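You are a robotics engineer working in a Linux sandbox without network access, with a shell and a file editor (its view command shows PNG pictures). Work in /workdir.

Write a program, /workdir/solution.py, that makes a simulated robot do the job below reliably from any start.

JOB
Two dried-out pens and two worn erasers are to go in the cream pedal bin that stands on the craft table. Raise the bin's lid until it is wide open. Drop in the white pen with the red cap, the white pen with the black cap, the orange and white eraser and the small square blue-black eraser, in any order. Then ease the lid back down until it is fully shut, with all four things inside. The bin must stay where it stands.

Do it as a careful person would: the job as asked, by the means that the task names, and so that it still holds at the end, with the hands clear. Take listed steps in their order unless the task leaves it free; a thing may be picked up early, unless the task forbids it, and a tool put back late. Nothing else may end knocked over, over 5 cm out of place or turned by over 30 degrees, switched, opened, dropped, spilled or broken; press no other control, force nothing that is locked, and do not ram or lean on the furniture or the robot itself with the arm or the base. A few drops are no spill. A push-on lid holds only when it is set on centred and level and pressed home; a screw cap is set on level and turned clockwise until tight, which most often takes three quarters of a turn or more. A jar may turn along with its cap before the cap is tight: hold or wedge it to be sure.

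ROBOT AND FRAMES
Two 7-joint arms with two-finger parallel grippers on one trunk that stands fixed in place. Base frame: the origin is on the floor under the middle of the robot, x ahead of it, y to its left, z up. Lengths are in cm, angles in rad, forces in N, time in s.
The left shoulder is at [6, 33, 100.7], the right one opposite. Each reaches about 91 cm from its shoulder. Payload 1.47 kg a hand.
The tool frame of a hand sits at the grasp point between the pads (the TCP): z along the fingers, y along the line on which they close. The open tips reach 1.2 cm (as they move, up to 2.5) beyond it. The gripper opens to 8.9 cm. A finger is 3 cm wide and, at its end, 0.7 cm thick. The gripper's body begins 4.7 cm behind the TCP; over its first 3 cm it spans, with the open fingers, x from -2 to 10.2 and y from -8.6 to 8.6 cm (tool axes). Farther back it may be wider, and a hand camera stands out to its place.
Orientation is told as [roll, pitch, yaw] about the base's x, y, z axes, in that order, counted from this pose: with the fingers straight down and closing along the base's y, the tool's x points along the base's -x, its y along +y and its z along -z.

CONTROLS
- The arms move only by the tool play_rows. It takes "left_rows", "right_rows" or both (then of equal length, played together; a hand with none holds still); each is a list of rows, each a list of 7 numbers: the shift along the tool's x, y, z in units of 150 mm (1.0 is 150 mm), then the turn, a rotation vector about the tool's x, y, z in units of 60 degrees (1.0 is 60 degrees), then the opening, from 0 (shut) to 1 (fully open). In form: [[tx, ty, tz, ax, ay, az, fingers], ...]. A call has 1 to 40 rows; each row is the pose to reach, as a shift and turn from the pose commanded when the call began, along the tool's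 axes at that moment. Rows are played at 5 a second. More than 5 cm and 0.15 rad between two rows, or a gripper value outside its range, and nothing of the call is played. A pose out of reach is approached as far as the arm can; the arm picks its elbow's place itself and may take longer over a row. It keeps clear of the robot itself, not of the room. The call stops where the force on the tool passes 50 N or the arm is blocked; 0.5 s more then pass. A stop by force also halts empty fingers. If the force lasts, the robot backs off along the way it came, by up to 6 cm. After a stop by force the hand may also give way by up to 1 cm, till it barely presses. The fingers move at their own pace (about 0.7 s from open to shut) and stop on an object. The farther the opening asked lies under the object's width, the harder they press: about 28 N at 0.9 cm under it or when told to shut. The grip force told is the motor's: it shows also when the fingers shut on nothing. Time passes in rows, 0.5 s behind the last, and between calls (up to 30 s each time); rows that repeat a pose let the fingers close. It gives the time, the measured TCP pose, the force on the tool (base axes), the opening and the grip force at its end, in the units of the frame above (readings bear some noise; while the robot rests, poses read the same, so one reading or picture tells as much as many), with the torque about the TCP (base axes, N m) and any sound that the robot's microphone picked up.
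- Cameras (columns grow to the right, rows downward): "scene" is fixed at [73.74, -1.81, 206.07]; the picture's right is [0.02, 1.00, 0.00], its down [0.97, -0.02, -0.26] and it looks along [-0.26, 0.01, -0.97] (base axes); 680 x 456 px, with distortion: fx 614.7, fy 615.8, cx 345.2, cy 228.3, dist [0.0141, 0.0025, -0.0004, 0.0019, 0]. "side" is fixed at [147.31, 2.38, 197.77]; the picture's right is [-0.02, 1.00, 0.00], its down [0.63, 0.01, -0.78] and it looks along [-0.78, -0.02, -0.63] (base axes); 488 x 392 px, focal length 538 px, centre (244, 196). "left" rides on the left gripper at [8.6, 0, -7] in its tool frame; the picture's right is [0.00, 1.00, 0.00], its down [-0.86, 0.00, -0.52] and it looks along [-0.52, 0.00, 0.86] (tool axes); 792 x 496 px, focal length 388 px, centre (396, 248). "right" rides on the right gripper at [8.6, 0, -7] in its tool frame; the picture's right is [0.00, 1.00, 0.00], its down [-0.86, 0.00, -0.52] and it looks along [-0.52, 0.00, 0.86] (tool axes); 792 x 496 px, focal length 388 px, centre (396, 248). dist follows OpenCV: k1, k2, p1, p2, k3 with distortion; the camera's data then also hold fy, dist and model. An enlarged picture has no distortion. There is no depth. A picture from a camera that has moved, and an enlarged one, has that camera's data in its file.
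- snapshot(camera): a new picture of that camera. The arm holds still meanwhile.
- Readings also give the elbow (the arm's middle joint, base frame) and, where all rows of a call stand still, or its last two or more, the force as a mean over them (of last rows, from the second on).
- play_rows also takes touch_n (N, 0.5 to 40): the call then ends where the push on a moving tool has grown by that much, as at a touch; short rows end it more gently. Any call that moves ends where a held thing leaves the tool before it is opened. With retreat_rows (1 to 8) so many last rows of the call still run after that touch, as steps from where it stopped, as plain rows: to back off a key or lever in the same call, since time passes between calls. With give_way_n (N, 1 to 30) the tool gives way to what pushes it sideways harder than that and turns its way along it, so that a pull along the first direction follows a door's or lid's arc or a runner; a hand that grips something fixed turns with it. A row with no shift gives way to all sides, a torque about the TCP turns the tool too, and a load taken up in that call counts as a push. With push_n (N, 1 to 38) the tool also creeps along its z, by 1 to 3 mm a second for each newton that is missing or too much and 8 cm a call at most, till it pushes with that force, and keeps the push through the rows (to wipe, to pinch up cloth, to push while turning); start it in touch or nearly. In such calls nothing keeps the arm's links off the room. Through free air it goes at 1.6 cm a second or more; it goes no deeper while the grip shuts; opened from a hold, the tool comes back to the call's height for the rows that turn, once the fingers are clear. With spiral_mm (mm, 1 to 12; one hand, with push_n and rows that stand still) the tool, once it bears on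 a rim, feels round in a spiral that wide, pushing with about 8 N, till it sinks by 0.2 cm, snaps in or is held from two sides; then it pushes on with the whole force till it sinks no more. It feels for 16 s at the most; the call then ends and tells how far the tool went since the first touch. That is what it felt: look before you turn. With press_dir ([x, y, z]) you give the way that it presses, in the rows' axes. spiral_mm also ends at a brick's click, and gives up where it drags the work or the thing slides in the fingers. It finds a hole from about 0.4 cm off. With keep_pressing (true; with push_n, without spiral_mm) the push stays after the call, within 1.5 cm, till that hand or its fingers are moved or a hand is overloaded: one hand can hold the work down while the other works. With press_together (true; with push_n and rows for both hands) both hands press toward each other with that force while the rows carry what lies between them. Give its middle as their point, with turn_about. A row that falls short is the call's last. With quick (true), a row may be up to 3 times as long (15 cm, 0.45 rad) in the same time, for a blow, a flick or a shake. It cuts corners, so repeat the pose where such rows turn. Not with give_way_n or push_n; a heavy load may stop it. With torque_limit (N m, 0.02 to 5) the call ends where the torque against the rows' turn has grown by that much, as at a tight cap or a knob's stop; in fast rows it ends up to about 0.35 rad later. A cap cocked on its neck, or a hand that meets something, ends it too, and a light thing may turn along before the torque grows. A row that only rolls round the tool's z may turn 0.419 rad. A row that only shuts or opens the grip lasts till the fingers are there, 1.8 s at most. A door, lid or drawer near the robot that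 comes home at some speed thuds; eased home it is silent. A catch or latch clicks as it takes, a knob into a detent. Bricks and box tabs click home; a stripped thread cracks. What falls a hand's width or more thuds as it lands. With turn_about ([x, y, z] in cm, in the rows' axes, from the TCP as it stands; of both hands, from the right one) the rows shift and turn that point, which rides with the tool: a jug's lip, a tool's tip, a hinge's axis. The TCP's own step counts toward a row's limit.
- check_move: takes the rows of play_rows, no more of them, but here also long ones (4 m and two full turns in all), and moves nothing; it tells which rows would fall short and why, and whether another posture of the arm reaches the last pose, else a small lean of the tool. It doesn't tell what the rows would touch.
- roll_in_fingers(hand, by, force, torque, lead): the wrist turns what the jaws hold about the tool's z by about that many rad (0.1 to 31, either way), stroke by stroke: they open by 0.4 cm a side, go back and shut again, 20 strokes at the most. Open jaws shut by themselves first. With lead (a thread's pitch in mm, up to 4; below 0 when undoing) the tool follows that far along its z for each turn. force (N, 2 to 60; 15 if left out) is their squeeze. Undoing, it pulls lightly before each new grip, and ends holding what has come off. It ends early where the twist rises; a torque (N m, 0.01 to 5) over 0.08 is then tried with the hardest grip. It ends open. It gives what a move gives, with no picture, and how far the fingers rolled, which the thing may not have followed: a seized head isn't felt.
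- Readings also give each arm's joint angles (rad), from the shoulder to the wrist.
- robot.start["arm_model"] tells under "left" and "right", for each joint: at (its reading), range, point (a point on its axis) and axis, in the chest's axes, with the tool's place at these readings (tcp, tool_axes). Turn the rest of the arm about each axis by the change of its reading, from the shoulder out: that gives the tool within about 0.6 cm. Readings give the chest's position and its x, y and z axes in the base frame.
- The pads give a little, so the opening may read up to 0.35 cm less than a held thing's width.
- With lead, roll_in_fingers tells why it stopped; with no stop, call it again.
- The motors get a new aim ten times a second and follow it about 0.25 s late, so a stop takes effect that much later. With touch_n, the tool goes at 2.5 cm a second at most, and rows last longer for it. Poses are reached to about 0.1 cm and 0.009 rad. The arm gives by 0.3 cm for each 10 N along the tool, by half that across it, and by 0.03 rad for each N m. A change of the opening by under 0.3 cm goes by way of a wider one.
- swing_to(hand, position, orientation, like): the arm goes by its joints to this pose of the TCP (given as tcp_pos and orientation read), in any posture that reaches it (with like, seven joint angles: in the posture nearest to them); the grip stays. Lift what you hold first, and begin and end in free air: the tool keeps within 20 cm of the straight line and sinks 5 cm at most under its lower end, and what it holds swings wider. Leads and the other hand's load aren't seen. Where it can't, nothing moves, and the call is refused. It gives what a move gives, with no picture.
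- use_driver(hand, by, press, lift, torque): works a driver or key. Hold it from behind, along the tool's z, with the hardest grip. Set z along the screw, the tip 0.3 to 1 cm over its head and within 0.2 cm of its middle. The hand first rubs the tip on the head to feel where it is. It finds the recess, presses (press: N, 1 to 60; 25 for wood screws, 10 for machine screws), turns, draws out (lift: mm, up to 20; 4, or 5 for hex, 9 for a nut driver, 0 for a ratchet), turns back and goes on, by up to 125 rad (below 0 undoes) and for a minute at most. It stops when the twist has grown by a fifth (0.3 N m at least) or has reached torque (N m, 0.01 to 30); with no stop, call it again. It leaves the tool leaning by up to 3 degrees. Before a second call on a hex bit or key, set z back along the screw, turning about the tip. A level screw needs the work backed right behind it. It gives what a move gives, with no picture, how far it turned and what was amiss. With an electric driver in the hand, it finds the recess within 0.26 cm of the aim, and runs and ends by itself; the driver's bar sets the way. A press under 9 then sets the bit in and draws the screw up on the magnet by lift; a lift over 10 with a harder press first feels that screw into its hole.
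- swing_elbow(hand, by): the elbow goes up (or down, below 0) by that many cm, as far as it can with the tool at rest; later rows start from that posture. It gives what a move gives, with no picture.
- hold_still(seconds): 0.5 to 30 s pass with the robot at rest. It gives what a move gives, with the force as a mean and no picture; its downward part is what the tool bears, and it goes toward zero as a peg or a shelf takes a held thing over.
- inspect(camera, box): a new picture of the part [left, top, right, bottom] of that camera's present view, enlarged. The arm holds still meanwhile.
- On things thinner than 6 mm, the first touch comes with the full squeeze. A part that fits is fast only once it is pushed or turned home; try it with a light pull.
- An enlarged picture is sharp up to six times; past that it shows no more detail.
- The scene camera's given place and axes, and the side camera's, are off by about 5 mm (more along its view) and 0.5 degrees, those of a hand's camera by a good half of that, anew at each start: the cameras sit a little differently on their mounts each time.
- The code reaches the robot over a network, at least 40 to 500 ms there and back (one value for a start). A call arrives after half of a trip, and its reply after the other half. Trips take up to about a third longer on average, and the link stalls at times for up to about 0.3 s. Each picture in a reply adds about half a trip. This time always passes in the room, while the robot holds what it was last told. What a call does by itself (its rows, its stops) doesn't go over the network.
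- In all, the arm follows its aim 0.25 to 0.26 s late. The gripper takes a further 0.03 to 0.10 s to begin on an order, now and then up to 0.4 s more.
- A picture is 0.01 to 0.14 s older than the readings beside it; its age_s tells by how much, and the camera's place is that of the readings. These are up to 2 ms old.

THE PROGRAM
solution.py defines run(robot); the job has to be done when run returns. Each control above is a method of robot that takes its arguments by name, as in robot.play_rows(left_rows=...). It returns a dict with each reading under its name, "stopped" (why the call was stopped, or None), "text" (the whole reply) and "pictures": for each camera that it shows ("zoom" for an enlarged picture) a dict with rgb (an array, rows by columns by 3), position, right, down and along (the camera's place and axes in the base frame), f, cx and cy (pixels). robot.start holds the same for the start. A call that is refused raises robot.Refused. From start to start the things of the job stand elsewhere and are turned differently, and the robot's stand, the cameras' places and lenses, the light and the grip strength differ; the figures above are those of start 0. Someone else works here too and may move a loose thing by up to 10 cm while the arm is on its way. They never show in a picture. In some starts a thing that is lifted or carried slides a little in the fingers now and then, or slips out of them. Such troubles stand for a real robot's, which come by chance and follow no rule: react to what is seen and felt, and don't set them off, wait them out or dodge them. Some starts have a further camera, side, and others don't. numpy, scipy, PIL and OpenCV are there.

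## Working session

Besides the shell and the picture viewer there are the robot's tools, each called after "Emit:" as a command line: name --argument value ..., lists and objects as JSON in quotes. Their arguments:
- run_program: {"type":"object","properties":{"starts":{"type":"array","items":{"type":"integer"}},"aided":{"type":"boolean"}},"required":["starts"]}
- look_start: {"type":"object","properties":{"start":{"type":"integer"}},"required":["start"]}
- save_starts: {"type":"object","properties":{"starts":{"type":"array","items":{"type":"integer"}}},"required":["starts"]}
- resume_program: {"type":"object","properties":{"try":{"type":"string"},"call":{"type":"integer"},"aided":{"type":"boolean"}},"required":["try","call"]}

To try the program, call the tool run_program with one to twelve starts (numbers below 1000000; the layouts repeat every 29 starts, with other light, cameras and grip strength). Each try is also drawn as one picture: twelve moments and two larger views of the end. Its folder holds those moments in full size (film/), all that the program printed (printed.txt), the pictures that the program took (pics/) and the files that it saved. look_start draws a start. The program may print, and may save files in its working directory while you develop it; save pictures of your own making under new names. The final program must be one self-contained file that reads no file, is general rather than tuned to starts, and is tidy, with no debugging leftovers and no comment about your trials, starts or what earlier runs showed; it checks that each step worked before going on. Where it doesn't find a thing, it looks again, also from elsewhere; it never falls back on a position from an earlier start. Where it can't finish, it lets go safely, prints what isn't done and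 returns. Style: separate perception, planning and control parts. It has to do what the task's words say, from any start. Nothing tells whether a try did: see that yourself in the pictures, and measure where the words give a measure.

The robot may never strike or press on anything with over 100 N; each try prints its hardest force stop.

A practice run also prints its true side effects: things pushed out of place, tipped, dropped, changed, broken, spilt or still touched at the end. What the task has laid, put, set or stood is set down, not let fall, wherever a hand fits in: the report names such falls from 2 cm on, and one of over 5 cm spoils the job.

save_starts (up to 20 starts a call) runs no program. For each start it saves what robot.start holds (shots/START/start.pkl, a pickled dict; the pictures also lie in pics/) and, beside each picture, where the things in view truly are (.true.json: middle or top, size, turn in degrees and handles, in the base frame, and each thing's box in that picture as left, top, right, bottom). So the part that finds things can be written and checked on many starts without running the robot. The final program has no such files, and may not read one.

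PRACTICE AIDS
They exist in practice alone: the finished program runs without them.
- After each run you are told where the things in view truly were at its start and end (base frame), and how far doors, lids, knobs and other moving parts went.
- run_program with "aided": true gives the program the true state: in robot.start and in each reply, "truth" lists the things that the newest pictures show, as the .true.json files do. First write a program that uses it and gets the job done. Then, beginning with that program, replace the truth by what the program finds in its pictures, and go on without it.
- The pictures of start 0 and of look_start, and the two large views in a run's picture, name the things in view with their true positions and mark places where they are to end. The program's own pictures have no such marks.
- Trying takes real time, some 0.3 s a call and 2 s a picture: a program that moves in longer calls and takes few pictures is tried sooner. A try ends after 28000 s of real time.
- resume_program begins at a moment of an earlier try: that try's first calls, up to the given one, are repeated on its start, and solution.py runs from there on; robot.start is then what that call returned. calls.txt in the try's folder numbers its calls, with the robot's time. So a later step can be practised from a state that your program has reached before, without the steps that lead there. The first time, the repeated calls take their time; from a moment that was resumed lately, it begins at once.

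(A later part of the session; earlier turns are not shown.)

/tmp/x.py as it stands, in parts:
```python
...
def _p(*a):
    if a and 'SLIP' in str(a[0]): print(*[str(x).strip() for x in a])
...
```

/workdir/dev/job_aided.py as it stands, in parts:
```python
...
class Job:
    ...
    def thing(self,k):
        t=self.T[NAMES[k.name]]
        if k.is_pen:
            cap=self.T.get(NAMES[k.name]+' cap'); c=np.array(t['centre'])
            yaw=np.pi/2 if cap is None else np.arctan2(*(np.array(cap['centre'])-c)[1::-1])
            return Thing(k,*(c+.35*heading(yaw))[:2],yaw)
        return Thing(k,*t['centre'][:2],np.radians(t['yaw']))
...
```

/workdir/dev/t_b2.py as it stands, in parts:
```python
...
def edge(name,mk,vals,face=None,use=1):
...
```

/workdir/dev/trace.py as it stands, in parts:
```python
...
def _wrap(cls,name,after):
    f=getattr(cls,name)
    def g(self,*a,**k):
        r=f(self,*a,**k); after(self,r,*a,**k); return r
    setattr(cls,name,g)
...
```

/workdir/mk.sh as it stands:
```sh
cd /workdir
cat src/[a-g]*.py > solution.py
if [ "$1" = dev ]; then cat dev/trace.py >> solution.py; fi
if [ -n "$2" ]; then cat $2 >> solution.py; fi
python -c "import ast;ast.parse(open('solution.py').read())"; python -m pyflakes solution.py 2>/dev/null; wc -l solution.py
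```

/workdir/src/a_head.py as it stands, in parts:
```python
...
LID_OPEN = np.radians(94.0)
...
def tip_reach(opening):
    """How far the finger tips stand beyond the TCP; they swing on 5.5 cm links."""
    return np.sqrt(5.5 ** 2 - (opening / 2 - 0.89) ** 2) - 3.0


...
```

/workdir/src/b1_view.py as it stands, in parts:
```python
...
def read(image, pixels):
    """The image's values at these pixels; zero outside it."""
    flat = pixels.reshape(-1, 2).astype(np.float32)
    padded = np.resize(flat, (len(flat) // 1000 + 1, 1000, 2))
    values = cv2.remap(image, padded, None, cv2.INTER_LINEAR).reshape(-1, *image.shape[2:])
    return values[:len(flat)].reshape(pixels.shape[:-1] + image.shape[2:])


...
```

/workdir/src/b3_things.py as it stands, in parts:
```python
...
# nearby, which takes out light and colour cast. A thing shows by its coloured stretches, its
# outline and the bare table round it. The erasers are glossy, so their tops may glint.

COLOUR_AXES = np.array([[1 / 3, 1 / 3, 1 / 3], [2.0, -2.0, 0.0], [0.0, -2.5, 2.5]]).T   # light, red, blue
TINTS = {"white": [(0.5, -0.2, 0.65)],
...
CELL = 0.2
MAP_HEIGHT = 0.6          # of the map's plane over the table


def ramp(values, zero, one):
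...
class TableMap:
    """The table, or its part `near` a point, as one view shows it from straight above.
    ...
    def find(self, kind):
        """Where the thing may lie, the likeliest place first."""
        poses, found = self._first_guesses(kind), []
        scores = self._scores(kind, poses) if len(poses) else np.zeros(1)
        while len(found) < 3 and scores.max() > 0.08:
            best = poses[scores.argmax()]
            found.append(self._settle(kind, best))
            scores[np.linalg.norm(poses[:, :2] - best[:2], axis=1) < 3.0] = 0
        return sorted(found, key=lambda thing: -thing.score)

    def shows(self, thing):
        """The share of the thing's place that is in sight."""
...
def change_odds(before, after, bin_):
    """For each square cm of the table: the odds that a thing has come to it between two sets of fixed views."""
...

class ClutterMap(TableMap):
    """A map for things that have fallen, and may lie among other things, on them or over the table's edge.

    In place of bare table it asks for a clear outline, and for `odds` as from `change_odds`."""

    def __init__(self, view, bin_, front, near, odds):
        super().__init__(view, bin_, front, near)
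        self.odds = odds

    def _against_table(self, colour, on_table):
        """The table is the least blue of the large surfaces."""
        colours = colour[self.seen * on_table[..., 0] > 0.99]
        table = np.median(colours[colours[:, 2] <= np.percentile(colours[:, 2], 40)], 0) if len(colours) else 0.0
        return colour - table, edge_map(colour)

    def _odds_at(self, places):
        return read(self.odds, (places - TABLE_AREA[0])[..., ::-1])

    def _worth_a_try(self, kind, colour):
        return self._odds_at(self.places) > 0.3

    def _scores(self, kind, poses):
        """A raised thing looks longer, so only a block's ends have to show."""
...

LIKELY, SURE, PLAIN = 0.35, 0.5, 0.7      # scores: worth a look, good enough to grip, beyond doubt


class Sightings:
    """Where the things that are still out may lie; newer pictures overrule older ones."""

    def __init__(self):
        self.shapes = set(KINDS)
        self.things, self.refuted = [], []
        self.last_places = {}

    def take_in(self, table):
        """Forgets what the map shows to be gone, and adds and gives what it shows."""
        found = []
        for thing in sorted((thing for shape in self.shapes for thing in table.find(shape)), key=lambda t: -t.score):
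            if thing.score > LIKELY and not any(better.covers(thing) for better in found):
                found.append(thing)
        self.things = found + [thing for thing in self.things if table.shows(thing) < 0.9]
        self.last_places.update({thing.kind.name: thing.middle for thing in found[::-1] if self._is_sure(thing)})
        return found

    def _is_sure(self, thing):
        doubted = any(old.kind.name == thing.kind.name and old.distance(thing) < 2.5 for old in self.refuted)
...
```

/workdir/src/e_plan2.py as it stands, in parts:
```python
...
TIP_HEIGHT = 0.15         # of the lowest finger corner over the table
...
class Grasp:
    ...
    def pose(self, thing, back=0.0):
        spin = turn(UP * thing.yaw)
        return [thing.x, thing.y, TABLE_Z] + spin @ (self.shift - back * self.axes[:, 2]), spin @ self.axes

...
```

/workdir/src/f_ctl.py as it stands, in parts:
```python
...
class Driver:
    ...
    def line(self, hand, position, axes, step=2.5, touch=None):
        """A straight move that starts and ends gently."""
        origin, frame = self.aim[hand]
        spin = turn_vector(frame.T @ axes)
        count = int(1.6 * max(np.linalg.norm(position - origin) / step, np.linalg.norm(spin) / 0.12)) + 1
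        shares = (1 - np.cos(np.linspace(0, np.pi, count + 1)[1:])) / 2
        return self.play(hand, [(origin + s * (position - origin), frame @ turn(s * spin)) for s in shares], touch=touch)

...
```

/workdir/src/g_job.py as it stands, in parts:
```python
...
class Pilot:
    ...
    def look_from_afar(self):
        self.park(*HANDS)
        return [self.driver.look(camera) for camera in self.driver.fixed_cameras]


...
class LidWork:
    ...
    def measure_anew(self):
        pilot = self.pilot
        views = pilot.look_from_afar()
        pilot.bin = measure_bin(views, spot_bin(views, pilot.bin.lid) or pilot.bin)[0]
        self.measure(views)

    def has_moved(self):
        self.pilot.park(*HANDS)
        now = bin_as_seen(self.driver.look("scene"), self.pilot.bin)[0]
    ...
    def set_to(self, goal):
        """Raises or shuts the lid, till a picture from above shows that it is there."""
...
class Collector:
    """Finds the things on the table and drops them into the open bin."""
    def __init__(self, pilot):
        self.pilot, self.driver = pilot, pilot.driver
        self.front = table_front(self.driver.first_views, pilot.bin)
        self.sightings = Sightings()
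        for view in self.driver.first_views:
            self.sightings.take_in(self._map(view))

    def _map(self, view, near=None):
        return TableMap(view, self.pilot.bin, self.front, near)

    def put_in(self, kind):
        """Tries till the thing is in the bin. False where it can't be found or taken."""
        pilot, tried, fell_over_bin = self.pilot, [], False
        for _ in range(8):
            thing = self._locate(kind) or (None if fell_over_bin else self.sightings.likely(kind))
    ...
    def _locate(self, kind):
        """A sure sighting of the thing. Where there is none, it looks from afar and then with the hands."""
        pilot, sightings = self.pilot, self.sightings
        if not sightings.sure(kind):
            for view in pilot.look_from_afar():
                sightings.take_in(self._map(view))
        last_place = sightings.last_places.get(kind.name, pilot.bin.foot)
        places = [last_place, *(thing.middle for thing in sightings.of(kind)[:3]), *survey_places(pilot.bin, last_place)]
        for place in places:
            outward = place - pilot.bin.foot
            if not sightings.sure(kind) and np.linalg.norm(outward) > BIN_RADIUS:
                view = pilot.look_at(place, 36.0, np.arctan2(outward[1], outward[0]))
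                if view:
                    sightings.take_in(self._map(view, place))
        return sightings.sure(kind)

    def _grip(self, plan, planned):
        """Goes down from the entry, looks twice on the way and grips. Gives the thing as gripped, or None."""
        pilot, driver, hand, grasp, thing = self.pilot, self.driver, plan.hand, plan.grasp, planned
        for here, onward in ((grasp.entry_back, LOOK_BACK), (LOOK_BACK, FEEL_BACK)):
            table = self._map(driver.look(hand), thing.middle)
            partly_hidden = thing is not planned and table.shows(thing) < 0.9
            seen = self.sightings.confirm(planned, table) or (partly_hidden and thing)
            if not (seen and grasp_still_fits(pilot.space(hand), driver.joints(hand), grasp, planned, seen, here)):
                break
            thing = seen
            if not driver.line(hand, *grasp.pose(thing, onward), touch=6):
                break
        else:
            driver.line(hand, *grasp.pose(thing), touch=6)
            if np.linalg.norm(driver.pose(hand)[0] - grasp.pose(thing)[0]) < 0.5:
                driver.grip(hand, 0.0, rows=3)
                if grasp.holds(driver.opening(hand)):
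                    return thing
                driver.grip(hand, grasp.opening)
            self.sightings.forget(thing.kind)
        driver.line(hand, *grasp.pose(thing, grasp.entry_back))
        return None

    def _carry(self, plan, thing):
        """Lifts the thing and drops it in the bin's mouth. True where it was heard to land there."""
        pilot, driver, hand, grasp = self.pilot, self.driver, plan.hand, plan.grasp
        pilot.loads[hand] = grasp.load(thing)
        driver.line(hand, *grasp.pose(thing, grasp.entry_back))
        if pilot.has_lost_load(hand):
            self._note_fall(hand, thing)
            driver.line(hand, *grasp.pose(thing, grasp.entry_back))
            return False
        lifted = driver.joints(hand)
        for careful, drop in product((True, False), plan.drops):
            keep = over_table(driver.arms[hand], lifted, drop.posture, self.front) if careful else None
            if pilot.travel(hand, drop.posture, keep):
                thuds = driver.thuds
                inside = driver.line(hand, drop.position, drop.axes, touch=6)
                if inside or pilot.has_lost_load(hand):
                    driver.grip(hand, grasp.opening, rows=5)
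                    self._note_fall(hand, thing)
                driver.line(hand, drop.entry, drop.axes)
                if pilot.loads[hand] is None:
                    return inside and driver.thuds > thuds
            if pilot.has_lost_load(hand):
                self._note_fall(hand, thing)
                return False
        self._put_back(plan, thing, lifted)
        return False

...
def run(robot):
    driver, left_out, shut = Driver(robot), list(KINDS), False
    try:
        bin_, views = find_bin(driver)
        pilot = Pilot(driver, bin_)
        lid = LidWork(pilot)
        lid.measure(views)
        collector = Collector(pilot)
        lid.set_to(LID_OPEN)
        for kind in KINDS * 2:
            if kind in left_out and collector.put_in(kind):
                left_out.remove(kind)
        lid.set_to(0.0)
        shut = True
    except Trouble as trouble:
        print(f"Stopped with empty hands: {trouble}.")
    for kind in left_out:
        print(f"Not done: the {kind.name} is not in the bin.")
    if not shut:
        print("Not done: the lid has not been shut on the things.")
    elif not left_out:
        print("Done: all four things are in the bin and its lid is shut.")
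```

```bash
cd /workdir && python - <<'EOF'
import re
p='src/b3_things.py'; s=open(p).read()
s=s.replace('''class ClutterMap(TableMap):
    """A map for things that have fallen, and may lie among other things, on them or over the table's edge.

    In place of bare table it asks for a clear outline, and for `odds` as from `change_odds`."""

    def __init__(self, view, bin_, front, near, odds):
        super().__init__(view, bin_, front, near)
        self.odds = odds
''','''class ClutterMap(TableMap):
    """A map that also finds the `lost` things among other things, on them or over the table's edge.

    There it asks for a clear outline in place of bare table, and for `odds` as from `change_odds`."""

    def __init__(self, view, bin_, front, near, lost, odds):
        super().__init__(view, bin_, front, near)
        self.plain, self.lost, self.odds = TableMap(view, bin_, front, near), lost, odds

    def find(self, kind):
        found = self.plain.find(kind)
        if kind.name in self.lost and not any(thing.score > PLAIN for thing in found):
            return found + super().find(kind)
        return found
''')
s=s.replace('''LIKELY, SURE, PLAIN = 0.35, 0.5, 0.7      # scores: worth a look, good enough to grip, beyond doubt


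class Sightings''','''class Sightings''')
s=s.replace('''MAP_HEIGHT = 0.6          # of the map's plane over the table
''','''MAP_HEIGHT = 0.6          # of the map's plane over the table
LIKELY, SURE, PLAIN = 0.35, 0.5, 0.7      # scores: worth a look, good enough to grip, beyond doubt
''')
s=s.replace('''        """Where the thing may lie, the likeliest place first."""''','''        """A few places where the thing may lie."""''')
s=s.replace('''        return sorted(found, key=lambda thing: -thing.score)

    def shows''','''        return found

    def shows''')
s=s.replace('''# outline and the bare table round it. The erasers are glossy, so their tops may glint.
''','''# outline and the bare table round it. The erasers are glossy, so their tops may glint.
# A thing that has fallen or been moved is also looked for wherever the table has changed.
''')
open(p,'w').write(s)

p='src/g_job.py'; s=open(p).read()
s=s.replace('''        self.sightings = Sightings()
        for view in self.driver.first_views:
            self.sightings.take_in(self._map(view))

    def _map(self, view, near=None):
        return TableMap(view, self.pilot.bin, self.front, near)
''','''        self.sightings = Sightings()
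        self.untouched = pilot.look_from_afar()
        self.lost, self.odds = set(), None      # names of things that were searched for, and where they may be
        for view in self.driver.first_views:
            self.sightings.take_in(TableMap(view, replace(pilot.bin, lid=0.0), self.front))

    def _map(self, view, near=None):
        if self.lost:
            return ClutterMap(view, self.pilot.bin, self.front, near, self.lost, self.odds)
        return TableMap(view, self.pilot.bin, self.front, near)
''')
s=s.replace('''            for view in pilot.look_from_afar():
                sightings.take_in(self._map(view))
        last_place''','''            views = pilot.look_from_afar()
            self.lost.add(kind.name)
            self.odds = change_odds(self.untouched, views, pilot.bin)
            for view in views:
                sightings.take_in(self._map(view))
        last_place''')
s=s.replace('''        collector = Collector(pilot)
        lid.set_to(LID_OPEN)
''','''        lid.set_to(LID_OPEN)
        collector = Collector(pilot)
''')
s=s.replace('''            driver.line(hand, *grasp.pose(thing), touch=6)
            if np.linalg.norm(driver.pose(hand)[0] - grasp.pose(thing)[0]) < 0.5:
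                driver.grip''','''            if self._feel_down(hand, grasp, thing):
                driver.grip''')
s=s.replace('''    def _carry(self, plan, thing):''','''    def _feel_down(self, hand, grasp, thing):
        """Lowers the fingers round the thing: to the table, or to whatever a lost thing has come to lie on."""
        driver = self.driver
        driver.line(hand, *grasp.pose(thing), touch=6)
        short = np.linalg.norm(driver.pose(hand)[0] - grasp.pose(thing)[0])
        if short < 0.5:
            return True
        return thing.kind.name in self.lost and driver.line(hand, *grasp.pose(thing, short + grasp.tip_travel + 0.1))

    def _carry(self, plan, thing):''')
open(p,'w').write(s)
EOF
grep -n "table_front\|bin_bodies" src/*.py | head; cat src/b2_bin.py | sed -n 1,150p
```

```text
src/b2_bin.py:134:    past_lid = view.open_past(bin_bodies(raised)[2:])
src/b2_bin.py:142:def bin_bodies(bin_):
src/b3_things.py:24:def table_front(views, bin_):
src/b3_things.py:72:        self.seen = (read(view.open_past(bin_bodies(bin_)), pixels) > 0.99).astype(np.float32)
src/b3_things.py:204:        shown = old.open_past(bin_bodies(bin_)) * new.open_past(bin_bodies(bin_)) > 0.99
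src/g_job.py:189:        self.front = table_front(self.driver.first_views, pilot.bin)


# ---- The bin ---------------------------------------------------------------------------
# It is found by its edges: the lid's outline, the dark bands at its rim and foot, and the dark
# tab, pedal and hinge plate, which tell how it is turned.

ROUND = heading(np.linspace(0, 2 * np.pi, 48, endpoint=False))
# Radius and height over the hinge.
LID_PROFILE = np.array([(12.5, -0.3), (12.5, 0.7), (11.0, 2.2), (6.0, 3.7), (0.0, 4.2)])
# Radius, height, and whether the light side is above or below.
BAND_EDGES = ((12.35, TABLE_Z, -1), (12.3, TABLE_Z + 3.0, 1), (12.4, RIM_Z - 1.4, -1), (12.45, RIM_Z - 0.4, 1))
# Root, tip and half width, from the hinge.
TAB_PLATE = ((24.5, 0.0, 0.25), (27.05, 0.0, 0.25), 3.75)
PEDAL_PLATE = ((25.0, 0.0, PEDAL_Z - RIM_Z), (30.2, 0.0, PEDAL_Z - RIM_Z), PEDAL_HALF_WIDTH)
HINGE_PLATE = ((0.0, 0.0, 1.2), (-0.2, 0.0, -3.3), 3.3)
YAWS = np.radians(np.arange(0.0, 360.0, 0.5))


def seen_edge_fit(view, slopes, points, along, outward=None):
    return edge_fit(view, slopes, points, along, outward) * read(view.open, view.project(points))


def round_edges_fit(view, slopes, places, shut):
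    """For each place (N, 3) of the bin's axis: how well its round edges fit the picture."""
    edges = []
    for radius, height, light_side in BAND_EDGES if shut else BAND_EDGES[:3]:
        points = places[:, None] + radius * ROUND + height * UP
        edges.append((points, (unit(view.position - points) * ROUND).sum(-1) > 0.15, light_side * UP))
    for before, (radius, height), after in zip(LID_PROFILE, LID_PROFILE[1:], LID_PROFILE[2:]) if shut else ():
        points = places[:, None] + radius * ROUND + (RIM_Z + height) * UP
        facing = [((view.position - points) * (rise * ROUND - spread * UP)).sum(-1) > 0
                  for spread, rise in ((radius, height) - before, after - (radius, height))]
        edges.append((points, facing[0] != facing[1], None))
    if not shut:
        mouth = places[:, None] + 12.4 * ROUND + (RIM_Z - 0.4) * UP
        edges.append((mouth, (unit(view.position - mouth) * ROUND).sum(-1) < 0.15, None))
    total = np.zeros(len(places))
    for points, shown, outward in edges:
        place, azimuth = np.nonzero(shown)
        if len(place):
            fit = seen_edge_fit(view, slopes, points[shown], np.cross(UP, ROUND)[azimuth], outward)
            total += np.bincount(place, fit, len(places))
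    return total / len(ROUND)


def behind_bin(view, bin_, points):
    """Whether the bin's body hides the points."""
    start, way = (points - bin_.foot)[..., :2], (view.position - points)[..., :2]
    last = np.clip((RIM_Z + 1.0 - points[..., 2]) / np.maximum(view.position[2] - points[..., 2], 1e-3), 0, 1)
    share = np.clip(-(start * way).sum(-1) / (way ** 2).sum(-1), 0, last)
    return np.linalg.norm(start + share[..., None] * way, axis=-1) < BIN_RADIUS - 0.1


def hinged_frames(bin_, yaws, lids):
    """Origins (N, 1, 3) and axes as rows (N, 3, 3) of frames on the hinge, for these yaws and lid angles."""
    yaws, lids = (np.atleast_1d(angles) for angles in np.broadcast_arrays(yaws, lids))
    origins = np.array([bin_.x, bin_.y, RIM_Z]) - BIN_RADIUS * heading(yaws)
    return origins[:, None], (turn(np.outer(yaws, UP)) @ turn(np.outer(lids, [0, -1, 0]))).transpose(0, 2, 1)


def plate_fit(view, slopes, bin_, plate, frames):
    """For each frame: how well the sides and the end of a dark plate fit the picture."""
    (root, tip, half_width), (origins, axes) = (np.array(part) for part in plate), frames
    reach, across = unit(tip - root), np.array([0.0, 1.0, 0.0])
    outline = [(root + share * (tip - root) + side * half_width * across, reach, side * across)
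               for side, share in product((-1, 1), np.linspace(0.1, 0.8, 5))]
    outline += [(tip + share * half_width * across, across, reach) for share in np.linspace(-0.8, 0.8, 6)]
    points, along, outward = (np.array(part) @ axes for part in zip(*outline))
    points, face = points + origins, (np.cross(reach, across) @ axes)[:, None]
    shown = ~behind_bin(view, bin_, points) & (np.abs((unit(view.position - points) * face).sum(-1)) > 0.15)
    return (seen_edge_fit(view, slopes, points, along, outward) * shown).mean(1)


def lid_fit(view, slopes, bin_, frames):
    """For each frame of the lid: how well its edge and its tab fit the picture."""
    origins, axes = frames
    fits = [seen_edge_fit(view, slopes, origins + (BIN_RADIUS * ROUND + [BIN_RADIUS, 0, height]) @ axes,
                          np.cross(UP, ROUND) @ axes) for height in LID_PROFILE[:2, 1]]
    return np.maximum(*fits).mean(1) + plate_fit(view, slopes, bin_, TAB_PLATE, frames)


def yaw_fit(view, bin_):
    """For each of YAWS: how well the parts that tell the bin's turn fit the picture."""
    slopes, level = view.slopes(1.2), hinged_frames(bin_, YAWS, 0.0)
    if bin_.lid:
        return lid_fit(view, slopes, bin_, hinged_frames(bin_, YAWS, bin_.lid))
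    return sum(plate_fit(view, slopes, bin_, plate, level) for plate in (TAB_PLATE, PEDAL_PLATE, HINGE_PLATE))


def spot_bin(views, lid):
    """Where the bin roughly stands, by a search of the whole table; None if nothing like it shows."""
    places = grid(np.arange(30.0, 95.0), np.arange(-55.0, 56.0), 0.0).reshape(-1, 3)
    middle = np.array([55.0, 0.0, RIM_Z - 15.0])
    fit = sum(round_edges_fit(view, view.slopes(0.45 * view.scale(middle)), places, not lid) for view in views)
    best = places[fit.argmax()]
    rival = fit[np.linalg.norm(places - best, axis=1) > 5.0].max()
    return Bin(best[0], best[1], 0.0, lid) if fit.max() > 1.3 * rival else None


def bin_as_seen(view, bin_):
    """The bin at the place where this picture has it, and how well that fits."""
    place = np.array([bin_.x, bin_.y, 0.0])
    for step, count in ((0.25, 8), (0.06, 5)):
        steps = step * np.arange(-count, count + 1)
        places = place + grid(steps, steps, 0.0).reshape(-1, 3)
        slopes = view.slopes(max(0.8, 0.7 * step * view.scale(bin_.hinge)))
        fit = round_edges_fit(view, slopes, places, not bin_.lid)
        place = places[fit.argmax()]
    return replace(bin_, x=place[0], y=place[1]), fit.max()


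def measure_bin(views, bin_):
    """The bin by all these pictures, the near ones counting most; and by how much its turn beats any other."""
    places, weights, fit = [], [], np.zeros(len(YAWS))
    for view in views:
        seen, quality = bin_as_seen(view, bin_)
        places.append((seen.x, seen.y))
        weights.append(1e-6 + ramp(quality, 0.1, 0.3) / np.linalg.norm(view.position - bin_.foot - 30 * UP) ** 2)
        fit += yaw_fit(view, seen)
    best = YAWS[fit.argmax()]
    offsets = wrapped(YAWS - best)
    peak = np.maximum(0, fit - 0.8 * fit.max()) * (np.abs(offsets) < 0.15) + 1e-12
    lead = fit.max() - fit[np.abs(offsets) > 0.4].max()
    return Bin(*np.average(places, 0, weights), best + np.average(offsets, weights=peak), bin_.lid), lead


def lid_angle(view, bin_):
    """How far the lid is raised, by a picture from above: the bin's mouth is dark unless the lid is on it."""
    def light(points):
        pixels = view.project(points)
        return np.median(read(view.colour, pixels)[read(past_lid, pixels) > 0.5])

    raised = replace(bin_, lid=LID_OPEN)
    past_lid = view.open_past(bin_bodies(raised)[2:])
    mouth = bin_.foot + (RIM_Z - TABLE_Z) * UP + np.linspace(2.0, 10.0, 5)[:, None, None] * ROUND
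    if light(mouth) > light(bin_.foot + 25.0 * ROUND) - 0.7:
        return 0.0
    seen, angles = bin_as_seen(view, raised)[0], np.radians(np.arange(50.0, 106.0))
    return angles[lid_fit(view, view.slopes(1.2), seen, hinged_frames(seen, seen.yaw, angles)).argmax()]


def bin_bodies(bin_):
    """The bin's wall, pedal, lid and tab as convex bodies, each given by its corners."""
    wall = bin_.foot + np.vstack([(BIN_RADIUS + 0.3) * ROUND + height * UP for height in (0, RIM_Z - TABLE_Z)])
    pedal = np.array(list(product((BIN_RADIUS - 1, PEDAL_END + 0.4), (-PEDAL_HALF_WIDTH - 0.2, PEDAL_HALF_WIDTH + 0.2),
                                  (1.0, PEDAL_Z - TABLE_Z + 0.2))))
    lid = np.vstack([(radius + 0.4) * ROUND + height * UP for radius, height in LID_PROFILE])
    tab = np.array(list(product((BIN_RADIUS - 1, TAB_END + 0.3), (-TAB_HALF_WIDTH, TAB_HALF_WIDTH), (-0.3, 0.7))))
    on_lid = [bin_.hinge + (part + [BIN_RADIUS, 0, 0]) @ bin_.lid_axes().T for part in (lid, tab)]
    return [wall, bin_.foot + pedal @ bin_.axes.T, *on_lid]
```

```bash
cd /workdir && python - <<'EOF'
p='src/g_job.py'; s=open(p).read()
s=s.replace('''        return thing.kind.name in self.lost and driver.line(hand, *grasp.pose(thing, short + grasp.tip_travel + 0.1))
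''','''        room = tip_reach(grasp.thinnest) - tip_reach(grasp.opening) + TIP_HEIGHT      # the tips swing forward as they shut
        return thing.kind.name in self.lost and short < 4.0 and driver.line(hand, *grasp.pose(thing, short + room))
''')
open(p,'w').write(s)
EOF
cat > dev/x_e2e.py <<'EOF'
def after_slip(self,thing,place):
    _p('\nSLIP',thing.kind.name[-12:],'at',place.round(0))
_wrap(Collector,'_feel_down',lambda s,r,hand,grasp,thing:_p('down%.1f'%np.linalg.norm(s.driver.pose(hand)[0]-grasp.pose(thing)[0])))
EOF
python - <<'EOF'
s=open('/workdir/dev/x_onto.py').read()
s=s[:s.index('_put0=')]
open('/workdir/dev/x_onto2.py','w').write(s)
EOF
cat dev/x_slip.py dev/x_onto2.py dev/x_e2e.py > /tmp/x.py; sh mk.sh dev /tmp/x.py
cd dev; export OMP_NUM_THREADS=1; sed -i 's/M=ClutterMap(v,b,s\[.front.\],near,s\[.odds.\])/M=ClutterMap(v,b,s["front"],near,{s["kind"].name},s["odds"])/' t_f1.py; (python t_f1.py 0 '035*' > /tmp/f0.txt & python t_f1.py 1 '035*' > /tmp/f1.txt; wait); sort -n /tmp/f0.txt /tmp/f1.txt
```

```text
2023 solution.py
 0 0  #11 red z0.0 si 0.97 f0.00 | sc 0.99 f0.00
 1 0  #15 red z-0.0 si 0.69 f0.00 | sc 0.85 f0.00 | le 0.71 f0.00 e0.2 z-0.0 | le 0.97 f0.00 e0.2 z-0.0 | le 0.96 f0.00 e0.1 z-0.0
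 2 0  #26 bla z0.0 si 0.89 f0.21 | sc 0.97 f0.25
 3 0  #34 ora z0.0 si 1.00 f0.00 | sc 1.00 f0.00
 4 0  #42 blu z0.0 si 0.84 f0.28 | sc 0.72 f0.41
 5 1  #17 ora z0.0 si 0.76 f0.21 | sc 0.99 f0.31
 6 1  #21 ora z0.0 si 0.73 f0.22 | sc 1.00 f0.30
 7 2  #23 blu z0.0 si 0.91 f0.43 | sc 0.84 f0.36
 8 2  #27 blu z0.0 si 0.92 f0.44 | sc 0.88 f0.37
 9 3  #25 blu z0.0 si 0.89 f0.47 | sc 0.81 f0.43
10 3  #29 blu z0.0 si 0.77 f0.47 | sc 0.79 f0.43
11 4  #17 ora z0.5 si 0.78 f0.16 | sc 0.79 f0.23 | le 0.80 f0.00 e0.0 z+0.0 | le 0.78 f0.00 e0.1 z+0.0 | le 0.88 f0.00 e0.2 z-0.5
12 5  #11 red z0.0 si 0.55 f0.00 | sc 0.98 f0.00
13 5  #15 red z0.0 si 0.85 f0.00 | sc 0.98 f0.00
14 5  #21 bla z0.1 si 0.75 f0.26 | sc 0.80 f0.31
15 5  #25 bla z0.0 si 0.97 f0.27 | sc 0.99 f0.32
16 5  #31 ora z0.0 si 0.99 f0.09 | sc 1.00 f0.14
17 5  #35 ora z0.0 si 0.98 f0.09 | sc 1.00 f0.14
18 6  #11 red z0.0 si  -  f0.12 | sc 0.99 f0.13
19 6  #19 bla z0.0 si 0.92 f0.31 | sc 1.00 f0.33
20 6  #23 bla z0.0 si 0.74 f0.26 | sc 0.84 f0.34
21 6  #33 blu z0.0 si 0.86 f0.45 | sc 0.57 f0.38
22 7  #11 red z0.0 si 0.38 f0.17 | sc 0.53 f0.00 | le 0.85 f0.00 e0.2 z-0.0 | le 0.81 f0.00 e0.1 z-0.0 | le 0.84 f0.00 e0.2 z-0.0
23 7  #18 red z-0.0 si 0.83 f0.12 | sc  -  f0.00 | ri 0.96 f0.00 e0.4 z-0.0 | ri 0.94 f0.00 e0.4 z-0.0 | ri 0.95 f0.00 e0.5 z-0.0
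24 7  #25 bla z0.0 si  -  f0.20 | sc 0.99 f0.26
25 7  #29 bla z0.0 si  -  f0.20 | sc 0.99 f0.27
26 7  #35 ora z0.0 si 0.78 f0.34 | sc 1.00 f0.12
27 8  #11 red z0.0 si 0.50 f0.00 | sc 0.79 f0.24
28 8  #19 bla z0.0 si 0.98 f0.22 | sc 0.97 f0.20
29 8  #23 bla z0.0 si 0.55 f0.28 | sc 0.51 f0.20
30 8  #27 ora z0.0 si 0.98 f0.16 | sc 0.93 f0.30
31 9  #11 red z0.8 si 0.33 f0.00 | sc 0.67 f0.21 | le 0.70 f0.00 e0.1 z-0.8 | le 0.71 f0.00 e0.0 z-0.8 | le 0.87 f0.00 e0.2 z-0.8
32 9  #22 ora z0.0 si 0.76 f0.00 | sc 0.91 f0.41
33 9  #26 ora z0.0 si 0.83 f0.00 | sc 0.80 f0.41
99 time 0.5458994274554045
99 time 0.626113459870622Traceback (most recent call last):
  File "<stdin>", line 2, in <module>
ValueError: substring not found
cat: dev/x_onto2.py: No such file or directory
```

```bash
cd /workdir && tail -8 dev/x_onto.py | cut -c1-150; echo ----; head -8 dev/x_slipdata.py | cut -c1-150; echo ---; tail -5 dev/x_slip.py | cut -c1-150; wc -l dev/x_*
```

```text
        q,_=postures_for(sp.arm,driver.joints(hand),np.tile([*p,TABLE_Z+21],(20,1)),ax,rng,3)
        if not len(q): continue
        q=q[(sp.clearance(q)>2.6)&(sp.arm.agility(q)>.06)]
        if len(q) and pilot.travel(hand,q[posture_cost(sp.arm,q,driver.joints(hand)).argmin()]):
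            pos,axes=driver.aim[hand]; driver.line(hand,pos-UP*12,axes,touch=4); driver.grip(hand,grasp.opening,rows=4); driver.line(hand,pos,axes)
            self._note_fall(hand,thing); after_slip(self,thing,pos); return False
    _S['lost']=thing.kind.name; driver.grip(hand,grasp.opening,rows=4); self._note_fall(hand,thing); return False
Collector._carry=_carry
----
_put0=Collector.put_in
def _put(self,kind):
    if not _S.get('before'): _S['before']=1; self.pilot.look_from_afar()
    if kind.name in _S.setdefault('skip',set()): return True
    r=_put0(self,kind); _S['skip'].add(kind.name); return r
Collector.put_in=_put
def after_slip(self,thing,place):
    first=len(_D['data']); pilot=self.pilot
---
Driver.look=_look
def _true(kind,since):
    for i,T in _S['truth'][::-1]:
        for t in T or []:
            if i>=since and t['name']==_NAMES[kind.name]: return np.array(t['centre'])
    3 dev/x_e2e.py
   18 dev/x_lid.py
   18 dev/x_lid2.py
   19 dev/x_lid3.py
    9 dev/x_lid4.py
   13 dev/x_lid5.py
   10 dev/x_odd.py
   26 dev/x_onto.py
   10 dev/x_ontodata.py
   37 dev/x_slip.py
   32 dev/x_slipdata.py
  195 total
```

```bash
cd /workdir && cat dev/x_slip.py dev/x_onto.py dev/x_e2e.py > /tmp/x.py; sh mk.sh dev /tmp/x.py
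```

```text
2049 solution.py
```

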